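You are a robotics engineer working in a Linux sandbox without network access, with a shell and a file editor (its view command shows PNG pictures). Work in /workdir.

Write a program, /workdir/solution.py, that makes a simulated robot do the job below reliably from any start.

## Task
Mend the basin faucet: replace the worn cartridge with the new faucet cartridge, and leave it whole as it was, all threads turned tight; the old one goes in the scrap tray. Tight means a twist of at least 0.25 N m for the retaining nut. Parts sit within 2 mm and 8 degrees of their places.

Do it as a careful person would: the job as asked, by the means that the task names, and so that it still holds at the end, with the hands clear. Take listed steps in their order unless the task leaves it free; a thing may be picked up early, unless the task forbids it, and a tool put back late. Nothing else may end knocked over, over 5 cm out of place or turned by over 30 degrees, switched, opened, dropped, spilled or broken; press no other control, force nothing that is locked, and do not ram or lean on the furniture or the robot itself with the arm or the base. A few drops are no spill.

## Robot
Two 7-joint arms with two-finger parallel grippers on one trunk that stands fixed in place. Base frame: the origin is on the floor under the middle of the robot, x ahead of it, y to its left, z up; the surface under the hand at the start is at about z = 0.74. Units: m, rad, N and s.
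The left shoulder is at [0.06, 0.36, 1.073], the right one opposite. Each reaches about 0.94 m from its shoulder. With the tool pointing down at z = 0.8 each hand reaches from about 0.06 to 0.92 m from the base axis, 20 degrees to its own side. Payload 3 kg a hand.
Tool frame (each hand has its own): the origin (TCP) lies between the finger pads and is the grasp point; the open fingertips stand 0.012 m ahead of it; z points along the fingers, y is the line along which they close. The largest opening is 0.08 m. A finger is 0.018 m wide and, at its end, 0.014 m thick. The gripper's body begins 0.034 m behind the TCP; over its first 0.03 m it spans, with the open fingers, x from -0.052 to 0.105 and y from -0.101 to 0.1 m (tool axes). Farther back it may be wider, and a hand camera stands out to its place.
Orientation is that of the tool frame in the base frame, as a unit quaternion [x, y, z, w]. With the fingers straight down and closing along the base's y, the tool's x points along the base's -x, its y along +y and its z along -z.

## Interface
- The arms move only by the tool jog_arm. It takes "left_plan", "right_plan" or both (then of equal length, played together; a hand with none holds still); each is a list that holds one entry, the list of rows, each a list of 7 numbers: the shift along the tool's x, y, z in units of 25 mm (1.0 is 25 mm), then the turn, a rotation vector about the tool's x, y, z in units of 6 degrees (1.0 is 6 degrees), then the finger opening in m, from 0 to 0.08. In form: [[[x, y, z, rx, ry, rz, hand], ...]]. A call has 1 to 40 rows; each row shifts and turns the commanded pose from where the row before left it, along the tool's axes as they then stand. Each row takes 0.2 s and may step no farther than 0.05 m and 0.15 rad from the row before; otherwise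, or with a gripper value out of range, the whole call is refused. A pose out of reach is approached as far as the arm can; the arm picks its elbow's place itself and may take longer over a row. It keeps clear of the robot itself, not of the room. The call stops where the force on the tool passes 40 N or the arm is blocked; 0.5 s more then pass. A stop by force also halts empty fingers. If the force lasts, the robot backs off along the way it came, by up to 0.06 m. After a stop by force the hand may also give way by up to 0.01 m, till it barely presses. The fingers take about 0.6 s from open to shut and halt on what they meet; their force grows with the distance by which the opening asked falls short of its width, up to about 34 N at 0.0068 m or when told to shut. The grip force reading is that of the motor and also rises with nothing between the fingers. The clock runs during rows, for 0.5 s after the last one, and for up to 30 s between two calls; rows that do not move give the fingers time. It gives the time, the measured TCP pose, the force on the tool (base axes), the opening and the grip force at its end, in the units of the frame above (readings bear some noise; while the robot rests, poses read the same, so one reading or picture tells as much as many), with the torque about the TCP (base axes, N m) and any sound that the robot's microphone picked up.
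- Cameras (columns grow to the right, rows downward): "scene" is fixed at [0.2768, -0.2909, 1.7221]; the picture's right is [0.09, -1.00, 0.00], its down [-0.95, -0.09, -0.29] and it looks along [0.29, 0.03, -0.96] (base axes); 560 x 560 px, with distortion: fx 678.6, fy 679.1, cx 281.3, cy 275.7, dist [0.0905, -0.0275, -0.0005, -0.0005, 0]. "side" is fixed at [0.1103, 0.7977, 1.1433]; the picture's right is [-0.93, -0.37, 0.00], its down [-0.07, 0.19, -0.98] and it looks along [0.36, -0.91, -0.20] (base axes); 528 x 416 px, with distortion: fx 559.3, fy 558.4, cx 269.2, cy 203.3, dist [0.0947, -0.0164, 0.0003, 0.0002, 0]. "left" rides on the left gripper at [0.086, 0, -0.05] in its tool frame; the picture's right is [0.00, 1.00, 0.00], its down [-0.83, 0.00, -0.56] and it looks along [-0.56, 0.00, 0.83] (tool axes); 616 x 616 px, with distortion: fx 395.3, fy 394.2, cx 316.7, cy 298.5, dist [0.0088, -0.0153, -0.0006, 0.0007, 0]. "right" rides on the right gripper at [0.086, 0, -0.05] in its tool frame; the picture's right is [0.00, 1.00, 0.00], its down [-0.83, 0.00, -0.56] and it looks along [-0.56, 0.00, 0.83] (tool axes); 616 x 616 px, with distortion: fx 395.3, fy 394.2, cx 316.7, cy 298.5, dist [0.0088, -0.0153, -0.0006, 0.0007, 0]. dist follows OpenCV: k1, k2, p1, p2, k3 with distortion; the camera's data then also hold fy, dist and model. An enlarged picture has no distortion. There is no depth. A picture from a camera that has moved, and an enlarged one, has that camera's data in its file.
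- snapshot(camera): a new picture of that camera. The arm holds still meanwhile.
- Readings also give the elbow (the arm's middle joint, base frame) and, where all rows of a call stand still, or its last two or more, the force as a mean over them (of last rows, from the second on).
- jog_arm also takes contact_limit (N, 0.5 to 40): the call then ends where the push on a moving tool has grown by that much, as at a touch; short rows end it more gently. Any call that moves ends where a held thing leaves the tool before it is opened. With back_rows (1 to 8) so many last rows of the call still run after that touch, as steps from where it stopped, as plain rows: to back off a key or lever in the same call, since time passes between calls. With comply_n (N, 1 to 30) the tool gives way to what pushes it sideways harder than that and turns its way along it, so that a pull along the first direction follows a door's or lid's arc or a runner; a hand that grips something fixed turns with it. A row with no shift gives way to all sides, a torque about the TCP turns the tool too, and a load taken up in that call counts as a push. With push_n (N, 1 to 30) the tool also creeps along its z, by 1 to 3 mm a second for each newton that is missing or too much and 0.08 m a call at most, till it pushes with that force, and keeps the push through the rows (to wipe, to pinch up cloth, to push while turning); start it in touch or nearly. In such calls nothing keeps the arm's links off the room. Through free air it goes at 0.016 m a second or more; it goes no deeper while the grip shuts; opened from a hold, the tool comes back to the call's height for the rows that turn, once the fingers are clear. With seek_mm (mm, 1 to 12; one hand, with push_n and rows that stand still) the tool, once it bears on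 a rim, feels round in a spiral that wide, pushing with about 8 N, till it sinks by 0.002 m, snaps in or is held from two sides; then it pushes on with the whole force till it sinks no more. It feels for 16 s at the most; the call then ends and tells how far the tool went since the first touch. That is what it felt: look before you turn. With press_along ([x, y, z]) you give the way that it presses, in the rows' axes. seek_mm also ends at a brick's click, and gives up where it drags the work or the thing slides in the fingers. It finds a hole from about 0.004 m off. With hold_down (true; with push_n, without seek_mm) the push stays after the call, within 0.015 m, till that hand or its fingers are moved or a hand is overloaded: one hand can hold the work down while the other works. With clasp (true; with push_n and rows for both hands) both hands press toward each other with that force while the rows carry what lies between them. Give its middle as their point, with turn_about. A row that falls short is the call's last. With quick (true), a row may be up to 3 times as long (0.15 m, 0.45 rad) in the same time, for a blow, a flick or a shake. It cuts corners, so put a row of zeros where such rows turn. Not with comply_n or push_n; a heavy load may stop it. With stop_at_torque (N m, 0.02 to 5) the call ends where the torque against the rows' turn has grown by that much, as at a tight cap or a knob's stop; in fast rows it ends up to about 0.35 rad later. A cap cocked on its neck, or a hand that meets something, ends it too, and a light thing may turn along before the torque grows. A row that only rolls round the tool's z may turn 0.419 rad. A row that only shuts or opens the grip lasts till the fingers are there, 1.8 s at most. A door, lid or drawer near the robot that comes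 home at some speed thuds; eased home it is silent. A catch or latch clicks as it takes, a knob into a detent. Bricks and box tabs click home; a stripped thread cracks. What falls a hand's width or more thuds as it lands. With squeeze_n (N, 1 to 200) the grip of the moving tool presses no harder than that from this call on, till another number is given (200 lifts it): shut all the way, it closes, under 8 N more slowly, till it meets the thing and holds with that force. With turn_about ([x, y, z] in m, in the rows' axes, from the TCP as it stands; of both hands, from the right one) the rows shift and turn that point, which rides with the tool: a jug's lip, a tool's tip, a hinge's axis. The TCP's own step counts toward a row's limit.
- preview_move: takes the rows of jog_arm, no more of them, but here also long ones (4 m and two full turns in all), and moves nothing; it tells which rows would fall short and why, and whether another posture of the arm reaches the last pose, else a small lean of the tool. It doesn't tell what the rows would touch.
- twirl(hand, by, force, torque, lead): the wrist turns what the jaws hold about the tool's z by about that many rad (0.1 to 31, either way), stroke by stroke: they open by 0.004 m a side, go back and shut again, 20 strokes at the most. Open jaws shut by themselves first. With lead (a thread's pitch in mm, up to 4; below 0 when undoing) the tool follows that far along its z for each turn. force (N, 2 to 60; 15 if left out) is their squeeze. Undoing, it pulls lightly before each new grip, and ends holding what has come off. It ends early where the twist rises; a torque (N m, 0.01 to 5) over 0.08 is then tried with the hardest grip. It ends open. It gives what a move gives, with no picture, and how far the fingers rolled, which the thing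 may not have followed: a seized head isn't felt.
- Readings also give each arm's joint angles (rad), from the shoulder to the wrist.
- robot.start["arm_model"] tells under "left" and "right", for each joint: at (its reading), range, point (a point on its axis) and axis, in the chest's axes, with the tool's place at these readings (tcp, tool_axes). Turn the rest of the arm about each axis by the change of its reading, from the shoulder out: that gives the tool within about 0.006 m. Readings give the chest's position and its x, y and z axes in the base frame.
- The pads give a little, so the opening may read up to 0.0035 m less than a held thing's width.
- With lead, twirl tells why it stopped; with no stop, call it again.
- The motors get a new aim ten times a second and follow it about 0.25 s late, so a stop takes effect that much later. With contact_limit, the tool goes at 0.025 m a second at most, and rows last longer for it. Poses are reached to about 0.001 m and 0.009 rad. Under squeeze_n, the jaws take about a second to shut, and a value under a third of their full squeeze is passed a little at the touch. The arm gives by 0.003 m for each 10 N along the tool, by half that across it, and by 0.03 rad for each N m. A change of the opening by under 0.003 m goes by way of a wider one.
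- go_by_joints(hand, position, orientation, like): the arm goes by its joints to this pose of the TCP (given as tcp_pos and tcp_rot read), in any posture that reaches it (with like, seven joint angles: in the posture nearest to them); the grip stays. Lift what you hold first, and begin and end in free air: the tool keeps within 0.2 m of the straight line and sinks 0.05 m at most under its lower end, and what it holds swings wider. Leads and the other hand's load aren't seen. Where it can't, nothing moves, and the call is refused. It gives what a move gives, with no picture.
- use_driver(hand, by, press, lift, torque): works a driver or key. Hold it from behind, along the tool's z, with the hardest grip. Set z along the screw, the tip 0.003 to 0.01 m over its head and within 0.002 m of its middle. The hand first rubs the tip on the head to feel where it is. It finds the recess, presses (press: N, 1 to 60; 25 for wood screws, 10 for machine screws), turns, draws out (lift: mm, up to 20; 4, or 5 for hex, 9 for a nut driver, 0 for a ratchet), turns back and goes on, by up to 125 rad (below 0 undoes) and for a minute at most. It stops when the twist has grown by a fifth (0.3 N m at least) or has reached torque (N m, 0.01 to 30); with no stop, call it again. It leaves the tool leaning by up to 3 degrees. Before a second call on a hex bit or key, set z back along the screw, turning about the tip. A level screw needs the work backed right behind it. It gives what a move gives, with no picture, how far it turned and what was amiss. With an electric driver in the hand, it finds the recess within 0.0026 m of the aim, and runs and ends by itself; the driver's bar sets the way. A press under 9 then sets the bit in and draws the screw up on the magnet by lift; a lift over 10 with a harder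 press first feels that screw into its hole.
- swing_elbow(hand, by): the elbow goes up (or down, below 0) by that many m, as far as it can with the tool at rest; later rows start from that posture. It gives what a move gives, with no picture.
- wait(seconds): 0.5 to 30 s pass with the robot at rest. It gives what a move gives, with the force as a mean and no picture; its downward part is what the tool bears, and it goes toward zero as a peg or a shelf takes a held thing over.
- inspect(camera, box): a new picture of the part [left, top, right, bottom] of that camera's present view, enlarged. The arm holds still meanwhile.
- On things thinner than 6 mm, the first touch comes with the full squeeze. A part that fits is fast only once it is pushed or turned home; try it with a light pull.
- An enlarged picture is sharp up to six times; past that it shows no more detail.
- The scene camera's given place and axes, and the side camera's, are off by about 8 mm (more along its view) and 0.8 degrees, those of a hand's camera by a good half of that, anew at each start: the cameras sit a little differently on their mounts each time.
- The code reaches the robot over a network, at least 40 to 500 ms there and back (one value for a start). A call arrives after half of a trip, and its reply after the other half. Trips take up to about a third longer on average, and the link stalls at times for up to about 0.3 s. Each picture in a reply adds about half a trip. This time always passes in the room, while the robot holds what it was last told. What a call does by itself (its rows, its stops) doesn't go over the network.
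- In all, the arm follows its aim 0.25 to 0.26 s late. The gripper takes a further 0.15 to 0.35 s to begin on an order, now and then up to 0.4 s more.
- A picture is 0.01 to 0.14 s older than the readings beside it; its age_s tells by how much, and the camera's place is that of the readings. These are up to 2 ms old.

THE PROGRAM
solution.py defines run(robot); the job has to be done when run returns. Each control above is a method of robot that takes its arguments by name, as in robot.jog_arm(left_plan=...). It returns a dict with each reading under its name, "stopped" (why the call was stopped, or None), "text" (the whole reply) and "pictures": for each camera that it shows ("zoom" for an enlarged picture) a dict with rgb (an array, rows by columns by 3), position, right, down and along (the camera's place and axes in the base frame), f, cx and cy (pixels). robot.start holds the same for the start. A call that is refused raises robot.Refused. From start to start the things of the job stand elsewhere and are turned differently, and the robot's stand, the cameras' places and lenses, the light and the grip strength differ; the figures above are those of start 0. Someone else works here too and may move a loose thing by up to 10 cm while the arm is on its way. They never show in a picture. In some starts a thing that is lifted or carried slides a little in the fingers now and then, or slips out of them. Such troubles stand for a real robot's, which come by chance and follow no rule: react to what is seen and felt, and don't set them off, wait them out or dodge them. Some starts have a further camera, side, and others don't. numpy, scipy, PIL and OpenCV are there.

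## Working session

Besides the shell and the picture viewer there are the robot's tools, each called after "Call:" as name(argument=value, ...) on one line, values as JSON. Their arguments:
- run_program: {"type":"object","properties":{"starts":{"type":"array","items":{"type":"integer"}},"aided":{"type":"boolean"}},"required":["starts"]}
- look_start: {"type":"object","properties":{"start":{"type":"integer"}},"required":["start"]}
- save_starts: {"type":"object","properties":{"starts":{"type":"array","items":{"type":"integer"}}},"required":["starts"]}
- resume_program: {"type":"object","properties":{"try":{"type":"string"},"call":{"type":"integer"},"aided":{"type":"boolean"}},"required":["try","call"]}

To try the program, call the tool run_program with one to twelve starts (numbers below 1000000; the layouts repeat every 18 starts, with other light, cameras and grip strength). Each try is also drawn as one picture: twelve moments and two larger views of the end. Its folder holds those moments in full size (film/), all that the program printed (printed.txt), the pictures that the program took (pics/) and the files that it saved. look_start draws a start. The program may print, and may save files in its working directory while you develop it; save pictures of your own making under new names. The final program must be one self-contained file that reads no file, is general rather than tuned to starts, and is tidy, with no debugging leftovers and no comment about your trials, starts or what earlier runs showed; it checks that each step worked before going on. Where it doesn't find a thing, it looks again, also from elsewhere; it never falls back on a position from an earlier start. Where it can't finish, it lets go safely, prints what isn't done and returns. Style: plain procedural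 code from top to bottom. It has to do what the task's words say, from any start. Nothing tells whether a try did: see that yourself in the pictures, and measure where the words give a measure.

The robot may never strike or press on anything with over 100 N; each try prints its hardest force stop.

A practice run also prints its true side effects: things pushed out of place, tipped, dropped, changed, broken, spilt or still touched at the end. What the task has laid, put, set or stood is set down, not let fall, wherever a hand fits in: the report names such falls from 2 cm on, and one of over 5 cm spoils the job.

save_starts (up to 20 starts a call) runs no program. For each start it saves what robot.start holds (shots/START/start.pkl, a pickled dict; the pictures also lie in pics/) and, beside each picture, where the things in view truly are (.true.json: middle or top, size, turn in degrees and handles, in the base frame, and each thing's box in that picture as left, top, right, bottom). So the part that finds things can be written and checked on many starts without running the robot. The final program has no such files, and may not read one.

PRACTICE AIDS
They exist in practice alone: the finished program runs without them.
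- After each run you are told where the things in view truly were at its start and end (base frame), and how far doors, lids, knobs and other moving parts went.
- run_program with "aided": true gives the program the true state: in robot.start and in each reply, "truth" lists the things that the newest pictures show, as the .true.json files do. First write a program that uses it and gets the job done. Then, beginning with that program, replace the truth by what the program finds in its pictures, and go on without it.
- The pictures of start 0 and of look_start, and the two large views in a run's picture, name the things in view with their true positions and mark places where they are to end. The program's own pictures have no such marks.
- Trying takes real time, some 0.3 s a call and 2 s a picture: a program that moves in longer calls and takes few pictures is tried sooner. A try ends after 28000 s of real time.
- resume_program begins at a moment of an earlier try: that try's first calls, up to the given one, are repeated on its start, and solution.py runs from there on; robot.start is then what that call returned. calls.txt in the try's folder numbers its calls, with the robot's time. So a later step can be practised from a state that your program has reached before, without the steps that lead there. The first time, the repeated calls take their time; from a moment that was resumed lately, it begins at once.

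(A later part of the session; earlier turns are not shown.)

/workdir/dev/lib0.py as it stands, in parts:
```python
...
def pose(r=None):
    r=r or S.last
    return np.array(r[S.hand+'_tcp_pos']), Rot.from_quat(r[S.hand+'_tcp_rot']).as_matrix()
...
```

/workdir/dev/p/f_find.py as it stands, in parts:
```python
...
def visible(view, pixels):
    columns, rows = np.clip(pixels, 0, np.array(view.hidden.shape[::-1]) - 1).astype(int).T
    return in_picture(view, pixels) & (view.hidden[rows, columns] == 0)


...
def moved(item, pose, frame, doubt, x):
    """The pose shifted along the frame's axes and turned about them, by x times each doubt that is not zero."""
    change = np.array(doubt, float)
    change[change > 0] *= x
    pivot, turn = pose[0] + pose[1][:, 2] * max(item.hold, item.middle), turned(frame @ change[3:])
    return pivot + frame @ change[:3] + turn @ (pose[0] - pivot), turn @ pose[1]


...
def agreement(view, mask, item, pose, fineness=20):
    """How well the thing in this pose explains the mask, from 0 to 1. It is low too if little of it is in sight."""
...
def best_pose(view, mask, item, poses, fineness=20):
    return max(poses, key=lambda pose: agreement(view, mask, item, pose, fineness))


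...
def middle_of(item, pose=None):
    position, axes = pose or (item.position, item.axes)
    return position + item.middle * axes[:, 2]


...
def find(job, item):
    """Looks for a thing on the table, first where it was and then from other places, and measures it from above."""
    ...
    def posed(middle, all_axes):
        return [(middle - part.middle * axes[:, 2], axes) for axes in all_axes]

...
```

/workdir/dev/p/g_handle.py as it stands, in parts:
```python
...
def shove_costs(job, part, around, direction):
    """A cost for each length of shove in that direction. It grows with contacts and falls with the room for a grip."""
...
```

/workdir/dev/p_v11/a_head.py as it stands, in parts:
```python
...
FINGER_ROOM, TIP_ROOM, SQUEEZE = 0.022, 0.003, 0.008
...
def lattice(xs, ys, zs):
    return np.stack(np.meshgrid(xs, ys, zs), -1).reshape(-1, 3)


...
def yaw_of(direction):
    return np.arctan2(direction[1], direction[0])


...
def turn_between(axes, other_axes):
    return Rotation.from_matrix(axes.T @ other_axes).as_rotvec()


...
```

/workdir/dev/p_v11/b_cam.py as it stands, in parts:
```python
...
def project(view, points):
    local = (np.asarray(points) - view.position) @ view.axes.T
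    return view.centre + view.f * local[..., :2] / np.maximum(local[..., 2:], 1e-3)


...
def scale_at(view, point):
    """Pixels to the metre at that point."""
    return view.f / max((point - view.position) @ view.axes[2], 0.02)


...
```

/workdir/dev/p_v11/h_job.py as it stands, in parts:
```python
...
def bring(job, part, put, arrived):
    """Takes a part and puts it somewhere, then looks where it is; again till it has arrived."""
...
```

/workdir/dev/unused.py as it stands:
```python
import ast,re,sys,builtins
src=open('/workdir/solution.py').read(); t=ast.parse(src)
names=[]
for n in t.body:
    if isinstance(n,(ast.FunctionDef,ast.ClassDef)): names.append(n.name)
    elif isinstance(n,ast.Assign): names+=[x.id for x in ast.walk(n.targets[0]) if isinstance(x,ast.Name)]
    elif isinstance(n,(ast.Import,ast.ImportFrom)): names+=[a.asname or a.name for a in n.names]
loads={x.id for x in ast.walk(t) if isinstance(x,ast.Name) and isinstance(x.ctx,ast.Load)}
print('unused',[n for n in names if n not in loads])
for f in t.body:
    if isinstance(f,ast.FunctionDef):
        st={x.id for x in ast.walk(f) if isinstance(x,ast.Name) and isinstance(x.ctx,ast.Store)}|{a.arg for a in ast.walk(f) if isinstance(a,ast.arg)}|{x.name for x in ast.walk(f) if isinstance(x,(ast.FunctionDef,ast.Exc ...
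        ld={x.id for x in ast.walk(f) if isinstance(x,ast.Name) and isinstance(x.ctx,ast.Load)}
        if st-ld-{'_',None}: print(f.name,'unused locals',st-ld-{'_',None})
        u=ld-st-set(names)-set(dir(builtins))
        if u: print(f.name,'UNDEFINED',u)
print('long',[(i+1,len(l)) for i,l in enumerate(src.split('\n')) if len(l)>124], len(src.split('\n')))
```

```bash
cd /workdir; cat dev/mkres.py; cat dev/z_dev.py; cat dev/mk.sh dev/odd.sh dev/seg.sh; cat /tmp/r1.py
```

```text
"""usage: mkres.py runs/X call code.py [extra.py] : solution.py that restores the job as it was at that call and runs code's mend_faucet"""
import sys,pickle,base64,zlib,glob,numpy as np
run,call,code=sys.argv[1],int(sys.argv[2]),sys.argv[3]
C,J=pickle.load(open(run+'/calls.pkl','rb'))
st=[c[3] for c in C[:call+1] if c[3]][-1]
S=pickle.load(open('shots/0/start.pkl','rb'))
keep={k:J[k] for k in ('mount','table','hand','top','yaw','neutral','corner','outward','table_tint','edge_distance','heights')}
blob=base64.b64encode(zlib.compress(pickle.dumps((keep,st['things'],{'arm_model':S['arm_model']})))).decode()
src=''.join(open(f).read() for f in sorted(glob.glob('dev/p/[a-y]_*.py')))+'\n\n'+''.join(open(f).read() for f in sys.argv[4:])+open(code).read()+'''
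import base64,zlib,pickle
_mend=mend_faucet
def mend_faucet(job):
    keep,things,start=pickle.loads(zlib.decompress(base64.b64decode("%s")))
    vars(job).update(keep); job.robot.start={**start,**job.robot.start}
    for t in (job.faucet,job.tray,*job.parts): t.position,t.axes=things[t.name]
    job.failed_grips,job.failed_shoves,job.tried_places,job.fittings,job.fast=[],[],[],0,False
    use_hand(job,job.hand)
    _mend(job)
'''%blob+open('dev/z_dev.py').read()
open('solution.py','w').write(src)


import pickle as _pickle, re as _re
JOB, _CALLS, _LINES = [], [], []
np.set_printoptions(linewidth=200, suppress=True)


def LOG(*a):
    _LINES.append("%6.1f #%d " % (_Proxy.t, len(_CALLS)) + " ".join(str(x) for x in a))


class _Proxy:
    t = 0

    def __init__(self, robot):
        self._r, self.start, self.Refused = robot, robot.start, robot.Refused

    def __getattr__(self, name):
        def call(**kw):
            try:
                r = getattr(self._r, name)(**kw)
            except self.Refused as e:
                LOG("REFUSED", name, str(e)[:150])
                raise
            rec = dict(r)
            if rec.get("pictures"):
                rec["pictures"] = {c: {**p, "rgb": cv2.imencode(".png", p["rgb"])[1]} for c, p in r["pictures"].items()}
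            job = JOB[0] if JOB else None
            state = None
            if job is not None and rec.get("pictures"):
                state = dict(held=job.held and job.held.name, in_hand=getattr(job, "in_hand", None), hand=getattr(job, "hand", None),
                             last={k: v for k, v in job.last.items() if k != "pictures"},
                             things={t.name: (t.position, t.axes) for t in (job.faucet, job.tray, *job.parts)})
            _CALLS.append((name, kw, rec, state))
            _Proxy.t = r.get("time_s", _Proxy.t)
            if "right_elbow" in r and r["right_elbow"][1] < -0.405:
                LOG("ELBOW", r["right_elbow"])
            if "passed its limit" in (r.get("stopped") or ""):
                LOG("FORCE", r["stopped"][:80])
            odd = [l for l in r["text"].split("\n") if _re.search("heard|sound|click|thud|crack|short", l, _re.I)]
            if odd:
                LOG("TEXT", odd)
            return r
        return call


def _truth(name):
    name = {"lever": "faucet lever", "nut": "retaining nut", "new cartridge": "faucet cartridge"}.get(name, name)
    for n, kw, r, st in _CALLS[::-1][:3]:
        for t in r.get("truth") or []:
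            if t["name"] == name and "centre" in t and r.get("pictures"):
                axes = turned(UP * np.radians(t["yaw"] - (0 if name == "scrap tray" else 90)))
                off = {"faucet lever": [0.031, 0, 0.0157], "retaining nut": [0, 0, 0.012], "scrap tray": [0, 0, 0.0175]}.get(name, [0.0015, 0, 0.033])
                return np.array(t["centre"]) - axes @ off, axes, t["tilt"]


def _where(job, it):
    if it.position is None:
        return ""
    p, a = held_pose(job) if it is job.held else (it.position, it.axes)
    s = "%s at %s y%.0f t%.0f" % (it.name, ((p - job.faucet.position) @ job.faucet.axes * 1000).round(1), np.degrees(wrap(back_yaw(a) - job.yaw)), np.degrees(tilt_of(a)))
    t = _truth(it.name)
    if t:
        s += " ERR %s y%.1f truetilt %s" % (((p - t[0]) * 1000).round(1), np.degrees(wrap(back_yaw(a) - back_yaw(t[1]))), t[2])
    return s


def _trace(name, show):
    f = globals()[name]

    def g(*a, **k):
        if not JOB:
            JOB.append(a[0])
        try:
            r = f(*a, **k)
        except Exception as e:
            LOG("!!", name, repr(e))
            raise
        s = show(r, *a, **k)
        if s is not None:
            LOG(name, s)
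        return r
    globals()[name] = g


_trace("make_things", lambda r, j: None)
_trace("measure_faucet", lambda r, j: "%s %.2f" % (j.top.round(4), np.degrees(j.yaw)))
_trace("find", lambda r, j, it: _where(j, it))
_trace("find_on_faucet", lambda r, j, it: "%s %s" % (r, _where(j, it)))
_trace("find_perched", lambda r, j, it, *a: "%s %s" % (r, _where(j, it)))
_trace("fit_freely", lambda r, j, s, it, *a: "%.2f" % r[1])
_trace("check_place", lambda r, j, it: "%s %s" % (r, _where(j, it)))
_trace("measure_held", lambda r, j: "%s %s inhand %s" % (r, _where(j, j.held), (j.in_hand[0] * 1000).round(1)))
_pitch = lambda a: np.degrees(np.arcsin(a[:, 2] @ heading(back_yaw(a))))
_trace("choose_shove", lambda r, j, it: "at %s yaw %.0f pitch %.0f way %s %s" % (((r[0] - j.faucet.position) @ j.faucet.axes).round(3), np.degrees(back_yaw(r[1])), _pitch(r[1]), (r[3] @ j.faucet.axes).round(3), "TOP" if r[2][2] else ""))
_trace("choose_grip", lambda r, j, it: "NONE" if not r else "yaw %.0f pitch %.0f way %d cost %.2f" % (np.degrees(back_yaw(r.axes)), _pitch(r.axes), r.way.any(), r.cost))
_trace("choose_set_down", lambda r, j, *a: "NONE" if not r else "%s yaw %.0f pitch %.0f" % (((r[0] - j.faucet.position) @ j.faucet.axes).round(3), np.degrees(back_yaw(r[1])), _pitch(r[1])))
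_trace("take_loose", lambda r, j, it: None if r else "FAILED")
_trace("take_from_faucet", lambda r, j, it: None if r else "FAILED")
_trace("lower_to", lambda r, j, *a, **k: _where(j, j.held) if j.held and k.get("force") == 3.5 else None)
_trace("lower_into_place", lambda r, j, **k: r)
_trace("press_lever_home", lambda r, j: r)
_trace("stroke", lambda r, j, sense, *a, **k: "%.0f %s" % (np.degrees(r[0]), r[1][30:60]) if r[1] else None)
_trace("do_up_nut", lambda r, j: r)
_trace("bring", lambda r, j, it, *a: "DONE " + it.name)
_trace("glide", lambda r, *a: "BUMP " + r[30:110] if r else None)
_trace("set_down", lambda r, *a: None if r else "FAILED")
_trace("measure_lever", lambda r, j: None if r else "FAILED")
_trace("lift", lambda r, *a: None if r else "FAILED")
_run = run


def run(robot):
    try:
        _run(_Proxy(robot))
    except Exception:
        import traceback
        LOG(traceback.format_exc())
        print("CRASH")
    LOG("END")
    open("log.txt", "w").write("\n".join(_LINES) + "\n")
    _pickle.dump((_CALLS, {k: v for k, v in vars(JOB[0]).items() if k not in ("robot", "last")}), open("calls.pkl", "wb"))
cd /workdir; cat dev/p/[a-y]_*.py "$@" dev/z_dev.py > solution.py; python3 -c "import ast;ast.parse(open('solution.py').read())"
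for d in "$@"; do echo "== $d $(tail -1 $d/log.txt)"; grep -E "!!|REFUSED|FAILED|BUMP|FORCE|False|TEXT|Trace|DROP|LANDED|way 1|choose_shove|NONE" $d/log.txt | grep -vE "heard: (pop|snap)|out of reach|would fall short|measure_held False lever|TEXT \['heard: thud" | sed 's/ cartridge//; s/choose_//; s/  */ /g; s/\[ /[/g; s/^ *[0-9.]* //' | cut -c1-120; cat $d/printed.txt; done
# seg.sh run from to
awk -v a=$2 -v b=$3 '{n=substr($2,2)+0; if(n>=a&&n<=b) print}' runs/$1/log.txt | grep -vE "would fall short|ELBOW|heard: (thud|pop|snap)|Slipped" | sed 's/ cartridge//; s/choose_//; s/  */ /g; s/\[ /[/g; s/^ *[0-9.]* //; s/ truetilt / T/' | cut -c1-${4:-120}
def mend_faucet(job):
    job.easy_posture = np.array([0.4913, -0.1188, 1.0196]), downward(0), np.array([0.13, -0.1, 0.38, 2.33, 0.04, 0.91, 0.48])
    job.lever.position = np.array([0.478, -0.125, 0.74]); job.lever.axes = job.faucet.axes
    find(job, job.lever)
    print(take_loose(job, job.lever)); lift(job); park(job)
```

```bash
cd /workdir; sh dev/seg.sh 064_start390 30 300 150; cat runs/064_start390/calls.txt | sed -n '48,70p' | cut -c1-140
```

```text
#32 find new at [114.6 -77.9 0. ] y-19 t0 ERR [0. -0.5 0.1] y0.1 T0
#39 set_down [0.072 0.088 0.012] yaw 66 pitch 0
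#43 measure_held False lever at [71. 87.6 24.8] y66 t1 ERR [0.5 1.1 -0.4] y-0.4 T1 inhand [-0. 0. 5.]
#53 measure_lever FAILED
#55 find lever at [107. 57.8 25.7] y-135 t176 ERR [-37.1 -48.4 25.5] y177.5 T0
#59 grip yaw -75 pitch -23 way 1 cost 4.03
#61 check_place True lever at [107. 57.8 25.7] y-135 t176 ERR [-37.1 -48.4 25.5] y177.5 T0
#67 take_loose FAILED
#71 find lever at [71.5 -5.2 25.7] y60 t176 ERR [0.6 1.7 25.5] y0.6 T0
#71 grip NONE
#73 shove at [0.072 0.051 0.019] yaw 90 pitch 34 way [0. -0.02 0. ] 
#78 take_loose FAILED
#84 find lever at [73.8 -5.2 25.7] y41 t176 ERR [-2. -6.2 25.5] y-3.3 T0
#84 grip NONE
#85 shove at [0.093 0.047 0.019] yaw -90 pitch -34 way [-0.008 -0.018 0. ] 
#90 take_loose FAILED
#95 find lever at [70.8 -24.9 21. ] y114 t90 ERR [-0.7 10.1 20.8] y81.4 T0
#95 grip NONE
#96 shove at [0.105 0.047 0.019] yaw -90 pitch -34 way [-0.008 -0.018 0. ] 
#101 take_loose FAILED
#109 find lever at [70.1 -15.5 0. ] y35 t0 ERR [-0.4 -0. -0.2] y7.0 T0
#109 bring DONE lever
#148 set_down [0.08 0.088 0.018] yaw 66 pitch 0
#151 measure_held True nut at [79.9 87.1 18.1] y16 t0 ERR [0.1 0.9 0.2] y-22.2 T0 inhand [-0.4 -0.2 18.3]
#158 find nut at [80.7 88.3 0. ] y-41 t0 ERR [0.3 -0.2 0.1] y-79.2 T0
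#158 bring DONE nut
#162 find scrap tray at [63.3 -222.2 0. ] y-170 t0 ERR [-0.1 -0.7 0.6] y0.2 T0
#168 set_down [0.063 -0.222 0.069] yaw -4 pitch 0
#170 measure_held True worn at [61.9 -222.1 47.8] y-4 t1 ERR [0.8 -0.8 -0.1] y0.3 T0 inhand [-2. -0.4 64.8]
#171 check_place True scrap tray at [63.2 -222.7 0. ] y-170 t0 ERR [-0. -0.2 0.6] y0.2 T0
#178 find worn at [63.7 -222. 4. ] y-4 t0 ERR [0. 0.1 0.1] y0.3 T0
#178 bring DONE worn
#182 find new at [114.7 -78. 0. ] y-19 t0 ERR [0. -0.4 0.1] y0.1 T0
#183 grip yaw -19 pitch 0 way 0 cost 0.00
#185 check_place True new at [114.4 -78. 0. ] y-19 t0 ERR [0.3 -0.5 0.1] y0.1 T0
#189 check_place True new at [114. -77.9 0. ] y-19 t0 ERR [0.7 -0.5 0.1] y0.0 T0
#192 measure_held True new at [0.8 0.3 111.5] y0 t1 ERR [0.8 -0.3 0.6] y-0.0 T0 inhand [-0.6 0.1 63.7]
#194 lower_to new at [-0.3 0. 70.7] y0 t0 ERR [1.8 -0. -40.2] y-0.0 T0
#194 lower_into_place True
#199 find_on_faucet True new at [-0.4 0.1 69.7] y-0 t0 ERR [-0. -0.1 -0.1] y-0.0 T0
#199 bring DONE new
#203 find nut at [81.1 88.3 0. ] y-142 t0 ERR [-0.1 -0.2 0.1] y-179.5 T0
#204 grip yaw 58 pitch 0 way 0 cost 0.05
#206 check_place True nut at [80.6 87.8 0. ] y-142 t0 ERR [0.5 0.3 0.1] y-179.5 T0
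#210 check_place True nut at [79.5 86.9 -0. ] y-142 t0 ERR [0.5 1.2 0.1] y179.5 T0
#214 measure_held True nut at [0.3 0.3 155.1] y-150 t1 ERR [0.8 0.7 0.2] y-179.9 T0 inhand [-0.3 0.1 18. ]
#217 lower_to nut at [0.1 -0.2 91.5] y-150 t0
#217 lower_into_place True
#251 stroke 6 the torque grew by the amount
#254 stroke 2 the torque grew by the amount
#256 do_up_nut True
#259 find_on_faucet True nut at [-0.4 -0. 86.7] y-0 t0 ERR [0.5 0. -0.2] y-12.0 T0
#259 bring DONE nut
#267 find lever at [69.9 -15.4 0. ] y36 t0 ERR [-0.2 -0.1 -0.2] y7.7 T0
#267 grip NONE
#269 shove at [0.07 -0.054 0.019] yaw 90 pitch -34 way [0. 0.02 0. ] 
#274 take_loose FAILED
#277 TEXT ['right hand out of reach, approached as far as the arm can: row 11 (row 11: the arm is stretched; short by 0.024 m and 0.052 rad)']
#279 TEXT ['right hand out of reach, approached as far as the arm can: row 2 (row 2: the arm is stretched; short by 0.024 m and 0.0 rad)']
#281 TEXT ['right hand out of reach, approached as far as the arm can: row 2 (row 2: the arm is stretched; short by 0.021 m and 0.0 rad)']
#283 TEXT ['right hand out of reach, approached as far as the arm can: row 2 (row 2: the arm is stretched; short by 0.009 m and 0.0 rad)']
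#285 TEXT ['right hand out of reach, approached as far as the arm can: row 2 (row 2: the arm is stretched; short by 0.007 m and 0.0 rad)']
#288 !! find GiveUp('the lever was not found')
#288 !! bring GiveUp('the lever was not found')
#290 END
48 91.9 s snapshot
49 92.2 s snapshot
50 92.5 s inspect
51 94.0 s go_by_joints
52 98.3 s jog_arm
53 98.4 s snapshot
54 98.6 s snapshot
55 98.8 s inspect
56 101.5 s preview_move
57 101.8 s preview_move
58 102.0 s preview_move
59 102.4 s preview_move
60 108.5 s jog_arm
61 108.6 s snapshot
62 109.9 s jog_arm
63 112.3 s jog_arm
64 116.1 s jog_arm
65 117.5 s jog_arm
66 118.9 s jog_arm
67 122.8 s jog_arm
68 126.8 s jog_arm
69 126.9 s snapshot
70 128.9 s snapshot
```

```bash
cd /workdir; sed -i "s/keep={k:J\[k\] for k in ('mount',/keep={k:J[k] for k in ('easy_posture',)*('easy_posture' in J)+('mount',/" dev/mkres.py
cat > /tmp/r1.py <<'E'
def mend_faucet(job):
    find(job, job.lever)
    bring(job, job.lever, put_on_faucet, is_fitted)
E
python dev/mkres.py runs/064_start390 274 /tmp/r1.py
```

```text
(no output)
```

Call:
resume_program(try="064_start390", call=274, aided=true)

```text
start 390: the program ran to its end; ended at 1144 s after 173 calls; force stops 0; side effects: none; picture: runs/065_start390/film.png
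truly, at the start (base frame, m): faucet cartridge middle [0.424, -0.241, 0.773], turned -109.0 degrees; retaining nut middle [0.54, -0.32, 0.839], turned -90.0 degrees; faucet lever middle [0.509, -0.32, 0.88], turned -90.0 degrees; worn cartridge middle [0.538, -0.32, 0.843], turned -90.0 degrees; scrap tray top [0.477, -0.097, 0.744], turned 10.0 degrees; number zero tile middle [0.425, 0.017, 0.789], turned -90.0 degrees; number three tile middle [0.425, 0.058, 0.789], turned -90.0 degrees; scrap tray middle [0.477, -0.097, 0.757], turned 10.0 degrees; number nine tile middle [0.425, 0.099, 0.789], turned -90.0 degrees; oak number board middle [0.55, 0.14, 0.757], turned -90.0 degrees; number one tile middle [0.425, 0.14, 0.789], turned -90.0 degrees; leaflet middle [0.764, -0.368, 0.873], turned -88.0 degrees; number six tile middle [0.425, 0.181, 0.789], turned -90.0 degrees; tile holder middle [0.425, 0.14, 0.754], turned -90.0 degrees
truly, at the end (base frame, m): faucet cartridge middle [0.539, -0.32, 0.843], turned -90.0 degrees; retaining nut middle [0.54, -0.32, 0.839], turned -78.0 degrees; faucet lever middle [0.509, -0.32, 0.88], turned -90.0 degrees; worn cartridge middle [0.475, -0.098, 0.777], turned -94.0 degrees; scrap tray top [0.477, -0.097, 0.744], turned 10.0 degrees; leaflet middle [0.787, -0.359, 0.873], turned -94.0 degrees; scrap tray middle [0.477, -0.097, 0.757], turned 10.0 degrees; number six tile middle [0.425, 0.181, 0.789], turned -90.0 degrees; number one tile middle [0.425, 0.14, 0.789], turned -90.0 degrees; number zero tile middle [0.425, 0.222, 0.789], turned -90.0 degrees; number nine tile middle [0.425, 0.099, 0.789], turned -90.0 degrees; number three tile middle [0.425, 0.058, 0.789], turned -90.0 degrees; number zero tile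 middle [0.425, 0.017, 0.789], turned -90.0 degrees; tile holder middle [0.425, 0.14, 0.754], turned -90.0 degrees
```

```bash
cd /workdir; sh dev/seg.sh 065_start390 0 300 140
```

```text
#5 TEXT ['right hand out of reach, approached as far as the arm can: row 5 (row 5: the arm is stretched; short by 0.028 m and 0.052 rad)']
#7 TEXT ['right hand out of reach, approached as far as the arm can: row 2 (row 2: the arm is stretched; short by 0.012 m and 0.0 rad)']
#12 find lever at [70.1 1.2 0. ] y6 t0 ERR [0.1 0.6 -0.2] y-0.1 T0
#12 grip NONE
#14 shove at [0.08 -0.033 0.025] yaw 90 pitch -52 way [-0.008 0.018 0. ] 
#19 take_loose FAILED
#27 find lever at [67.5 13.8 -0. ] y0 t0 ERR [-0.4 1.2 -0.2] y0.2 T0
#27 grip NONE
#29 shove at [0.068 0.053 0.019] yaw 90 pitch 34 way [0. -0.02 0. ] 
#34 take_loose FAILED
#42 find lever at [70.2 -4.2 0. ] y24 t0 ERR [-0.7 1.1 -0.2] y0.6 T0
#42 grip NONE
#45 shove at [0.07 -0.039 0.025] yaw 90 pitch -52 way [0. 0.02 0. ] 
#50 take_loose FAILED
#61 find lever at [72.3 9.9 0. ] y15 t0 ERR [-0.2 1.1 -0.2] y0.3 T0
#61 grip NONE
#65 shove at [0.072 0.048 0.019] yaw -90 pitch -34 way [0. -0.02 0. ] 
#71 take_loose FAILED
#77 find lever at [137.7 22.4 21. ] y132 t90 ERR [-61. -31.1 20.8] y97.4 T0
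#79 grip yaw 132 pitch -57 way 1 cost 3.89
#81 check_place True lever at [137.7 22.4 21. ] y132 t90 ERR [-61. -31.1 20.8] y97.4 T0
#88 take_loose FAILED
#98 find lever at [76. -8.2 0. ] y43 t0 ERR [0.4 0.1 -0.2] y0.1 T0
#102 grip yaw 43 pitch 29 way 0 cost 1.55
#104 REFUSED go_by_joints it found no way there; nothing moved
#105 glide BUMP the arm was blocked; the commanded pose is now the measured one
#112 check_place True lever at [76.4 -7.4 -0. ] y43 t0 ERR [0. -0.7 -0.2] y-0.5 T0
#116 check_place True lever at [75.5 -6.5 -0. ] y43 t0 ERR [-0.1 -0.6 -0.2] y-0.5 T0
#120 set_down [0.176 -0.136 0.032] yaw -54 pitch 29
#126 measure_held False lever at [135.8 -80.7 18. ] y-55 t0 ERR [-1. 0.8 0.8] y-0.8 T0 inhand [-45.4 -0.2 61.5]
#130 TEXT ['right hand out of reach, approached as far as the arm can: row 2 (row 2: joint 5, 6 at its end (1 is at the shoulder); short by 
#141 find lever at [135.1 -79.7 0.1] y-54 t0 ERR [-0.2 -0.2 -0.1] y0.2 T0
#142 grip yaw -54 pitch 0 way 0 cost 0.10
#146 check_place True lever at [135.1 -79.9 0. ] y-54 t0 ERR [-0.2 0.1 -0.2] y0.2 T0
#152 check_place True lever at [135.1 -79.3 0. ] y-54 t0 ERR [0.8 -0.5 -0.2] y0.3 T0
#157 measure_held True lever at [0.2 0.3 153.8] y-0 t0 ERR [0.9 0.3 -0.4] y0.5 T0 inhand [0.1 0.3 13.4]
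#159 lower_to lever at [-0. -0.3 124.2] y0 t0 ERR [1.1 0.8 -30. ] y1.1 T0
#159 lower_into_place True
#162 press_lever_home True
#170 find_on_faucet True lever at [-0.3 -0.2 124.2] y-0 t0 ERR [0.4 0.2 0. ] y-0.1 T0
#170 bring DONE lever
#172 END
```

```bash
cd /workdir; cat dev/p/[a-y]_*.py > solution.py; python dev/unused.py; awk 'length>120{print FILENAME": "FNR": "length": "$0}' dev/p/*.py
```

```text
unused []
long [(368, 126), (858, 125), (910, 125), (998, 127), (1228, 128), (1259, 128)] 1976
dev/p/a_head.py: 57: 121:     return turned_solid((radius - bevel, bottom), (radius, bottom + bevel), (radius, top - bevel), (radius - bevel, top))
dev/p/b_cam.py: 122: 121:                for x, inner, outer, zs in ((0.0105, 0, 0.017, (-0.034, 0.0135)), (0.016, 0.005, 0.045, (-0.05, -0.008)))]
dev/p/c_move.py: 50: 126:         if job.held and (reading(job, "grip_width") < job.opening + 0.0015 or "left the tool" in (job.last["stopped"] or "")):
dev/p/d_map.py: 39: 121:     beside = np.max([map_value(job, tall, grid + way * job.outward[:2]) for way in np.linspace(-0.14, 0.14, 15)], axis=0)
dev/p/d_map.py: 128: 124:     hand, wrist = [np.linalg.norm(places - (shoulder(job, job.hand) + back * axes[:, 2])[:2], axis=-1) for back in (0, 0.2)]
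dev/p/d_map.py: 133: 123:     row = np.r_[(position - job.aim) @ job.aim_axes / 0.025, turn_between(job.aim_axes, axes) / np.radians(6), job.opening]
dev/p/e_faucet.py: 115: 123:     around = job.faucet.position + lattice(np.linspace(0.05, 0.2, 20), np.linspace(-0.2, 0.2, 40), [0]) @ job.faucet.axes.T
dev/p/f_find.py: 63: 123:     """Moves the pose till the thing's outline in each view lies on the edges of its mask, then on those of the picture."""
dev/p/f_find.py: 66: 125:         errors = np.concatenate([outline_depth(view, item, now, points) / scale_at(view, pose[0]) for view, points in edges])
dev/p/f_find.py: 72: 124:         edges = [(view, edge_points(view, image, item, moved(item, pose, frame, doubt, x), span)) for view, image in images]
dev/p/f_find.py: 105: 124:     return (np.abs(outline_depth(view, item, pose, points)) < 0.0013 * scale_at(view, pose[0])).sum() / max(len(points), 20)
dev/p/f_find.py: 110: 124:     return agreement(view, mask, item, pose) * (0.7 + 0.7 * edge_support(view, item, pose) if item.colour == "other" else 1)
dev/p/f_find.py: 118: 125:     """Of these poses about one middle, each with any of the shifts, the one that covers most of the masks and least else."""
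dev/p/f_find.py: 127: 123:         covers += np.array([sample(cv2.matchTemplate(votes, np.float32(shape), cv2.TM_CCORR), places) for shape in shapes])
dev/p/f_find.py: 167: 121:     """Whether a point is near the faucet and, if behind it where pictures of the parts may stand, seen on bare table."""
dev/p/f_find.py: 206: 127:     rings = np.array([turned_solid((radius, nut.middle * (1 + np.sign(facing)))) for radius in np.linspace(0.017, 0.0245, 16)])
dev/p/f_find.py: 228: 123:     areas, rows, columns = [np.bincount(labels, (weights * values).ravel())[1:] for values in (1, *np.indices(mask.shape))]
dev/p/f_find.py: 231: 121:             if 0.25 < area / np.pi / (item.radius * scale_at(view, centre)) ** 2 < 4 and in_work_area(job, view, centre)]
dev/p/f_find.py: 252: 122:             as_before = item.position is not None and np.linalg.norm((middle_of(item, pose) - middle_of(item))[:2]) < 0.02
dev/p/f_find.py: 436: 128:     pose = fit_pose([(view, mask)], part, best_pose(view, mask, part, poses), np.eye(3), [0.0005, 0.0005, 0.01, 0, 0, 0], 0.004)
dev/p/f_find.py: 458: 123:     inside = np.min([sample(mask, project(view, space)) * visible(view, project(view, space)) for view, mask in sights], 0)
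dev/p/f_find.py: 467: 128:     pose = max(posed(middle_of(part, pose), spins), key=lambda pose: sum(agreement(*sight, part, pose, 40) for sight in sights))
dev/p/g_handle.py: 63: 122:         places += [(part.position + axis * length / 2 + over_bore, 0.002, length, yaw_of(axis) + np.pi / 2 + both_ways)] \
dev/p/g_handle.py: 102: 121:         for (short, way), rise, room in product(approaches, np.linspace(least_rise, most_rise, 3), (FINGER_ROOM, 0.011)):
dev/p/g_handle.py: 162: 121:     """Ways for the shut fingers to go at a part, from behind or onto its top: a cost, a pose to aim at, the approach."""
dev/p/g_handle.py: 187: 122:     directions = [(shove_costs(job, part, around, way), way) for way in map(heading, job.yaw + np.arange(16) * np.pi / 8)]
```

```bash
cd /workdir; cp -r dev/p dev/p_v12; cp solution.py /tmp/before.py; cat > /tmp/e.py <<'E'
import re
def sub(f,old,new):
    p='dev/p/'+f; s=open(p).read(); assert s.count(old)==1,(f,old,s.count(old)); open(p,'w').write(s.replace(old,new))
def wrap_at(f,before,after,indent):
    sub(f,before+' '+after,before+'\n'+' '*indent+after)
wrap_at('a_head.py','(radius, bottom + bevel),','(radius, top - bevel)',24)
wrap_at('b_cam.py','((0.0105, 0, 0.017, (-0.034, 0.0135)),','(0.016, 0.005',43)
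wrap_at('c_move.py','< job.opening + 0.0015','or "left the tool"',25)
wrap_at('d_map.py','grid + way * job.outward[:2])','for way in',21)
wrap_at('d_map.py','back * axes[:, 2])[:2], axis=-1)','for back in',19)
wrap_at('d_map.py','@ job.aim_axes / 0.025,','turn_between(job.aim_axes, axes) /',16)
sub('e_faucet.py','''    around = job.faucet.position + lattice(np.linspace(0.05, 0.2, 20), np.linspace(-0.2, 0.2, 40), [0]) @ job.faucet.axes.T
''','''    around = job.faucet.position \\
        + lattice(np.linspace(0.05, 0.2, 20), np.linspace(-0.2, 0.2, 40), [0]) @ job.faucet.axes.T
''')
sub('f_find.py','''"""Moves the pose till the thing's outline in each view lies on the edges of its mask, then on those of the picture."""''','''"""Moves the pose till the thing's outline in each view lies on the edges of its mask, then of the picture."""''')
wrap_at('f_find.py','/ scale_at(view, pose[0])','for view, points in edges',33)
wrap_at('f_find.py','moved(item, pose, frame, doubt, x), span))','for view, image in images',17)
sub('f_find.py','''0.0013 * scale_at(view, pose[0])).sum() / max(len(points), 20)''','''0.0013 * scale_at(view, pose[0])).sum() \\
        / max(len(points), 20)''')
sub('f_find.py','''agreement(view, mask, item, pose) * (0.7 +''','''agreement(view, mask, item, pose) \\
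        * (0.7 +''')
sub('f_find.py','''"""Of these poses about one middle, each with any of the shifts, the one that covers most of the masks and least else."""''','''"""Of these poses about one middle, each with any of the shifts, the one that best covers the masks alone."""''')
wrap_at('f_find.py','cv2.TM_CCORR), places)','for shape in shapes',28)
sub('f_find.py','''"""Whether a point is near the faucet and, if behind it where pictures of the parts may stand, seen on bare table."""''','''"""Whether a point is near the faucet and, if behind it where pictures of parts may stand, seen on bare table."""''')
wrap_at('f_find.py','(1 + np.sign(facing))))','for radius in',22)
wrap_at('f_find.py','(weights * values).ravel())[1:]','for values in',28)
wrap_at('f_find.py','scale_at(view, centre)) ** 2 < 4','and in_work_area',12)
sub('f_find.py','as_before = item.position is not None and np.linalg','as_before = item.position is not None \\\n                and np.linalg')
wrap_at('f_find.py','best_pose(view, mask, part, poses), np.eye(3),','[0.0005, 0.0005',20)
wrap_at('f_find.py','max(posed(middle_of(part, pose), spins),','key=lambda',15)
wrap_at('f_find.py','visible(view, project(view, space))','for view, mask in sights',21)
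sub('g_handle.py','''        places += [(part.position + axis * length / 2 + over_bore, 0.002, length, yaw_of(axis) + np.pi / 2 + both_ways)] \\
            * (part is not job.lever)''','''        places += [(part.position + axis * length / 2 + over_bore, 0.002, length,
                    yaw_of(axis) + np.pi / 2 + both_ways)] * (part is not job.lever)''')
wrap_at('g_handle.py','np.linspace(least_rise, most_rise, 3),','(FINGER_ROOM, 0.011))',48)
sub('g_handle.py','''"""Ways for the shut fingers to go at a part, from behind or onto its top: a cost, a pose to aim at, the approach."""''','''"""Ways for the shut fingers to go at a part, from behind or onto its top: a cost, a pose and the approach."""''')
wrap_at('g_handle.py','(shove_costs(job, part, around, way), way)','for way in map',18)
E
python /tmp/e.py; cat dev/p/[a-y]_*.py > solution.py; awk 'length>120{print FILENAME": "FNR": "length": "$0}' dev/p/*.py
python - <<'E'
import ast
def norm(p):
    t=ast.parse(open(p).read())
    for n in ast.walk(t):
        if isinstance(n,(ast.FunctionDef,ast.Module,ast.ClassDef)) and ast.get_docstring(n): n.body[0].value.value=''
    return ast.dump(t)
print(norm('/tmp/before.py')==norm('/workdir/solution.py'))
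E
python dev/unused.py
```

```text
True
unused []
long [] 1997
```

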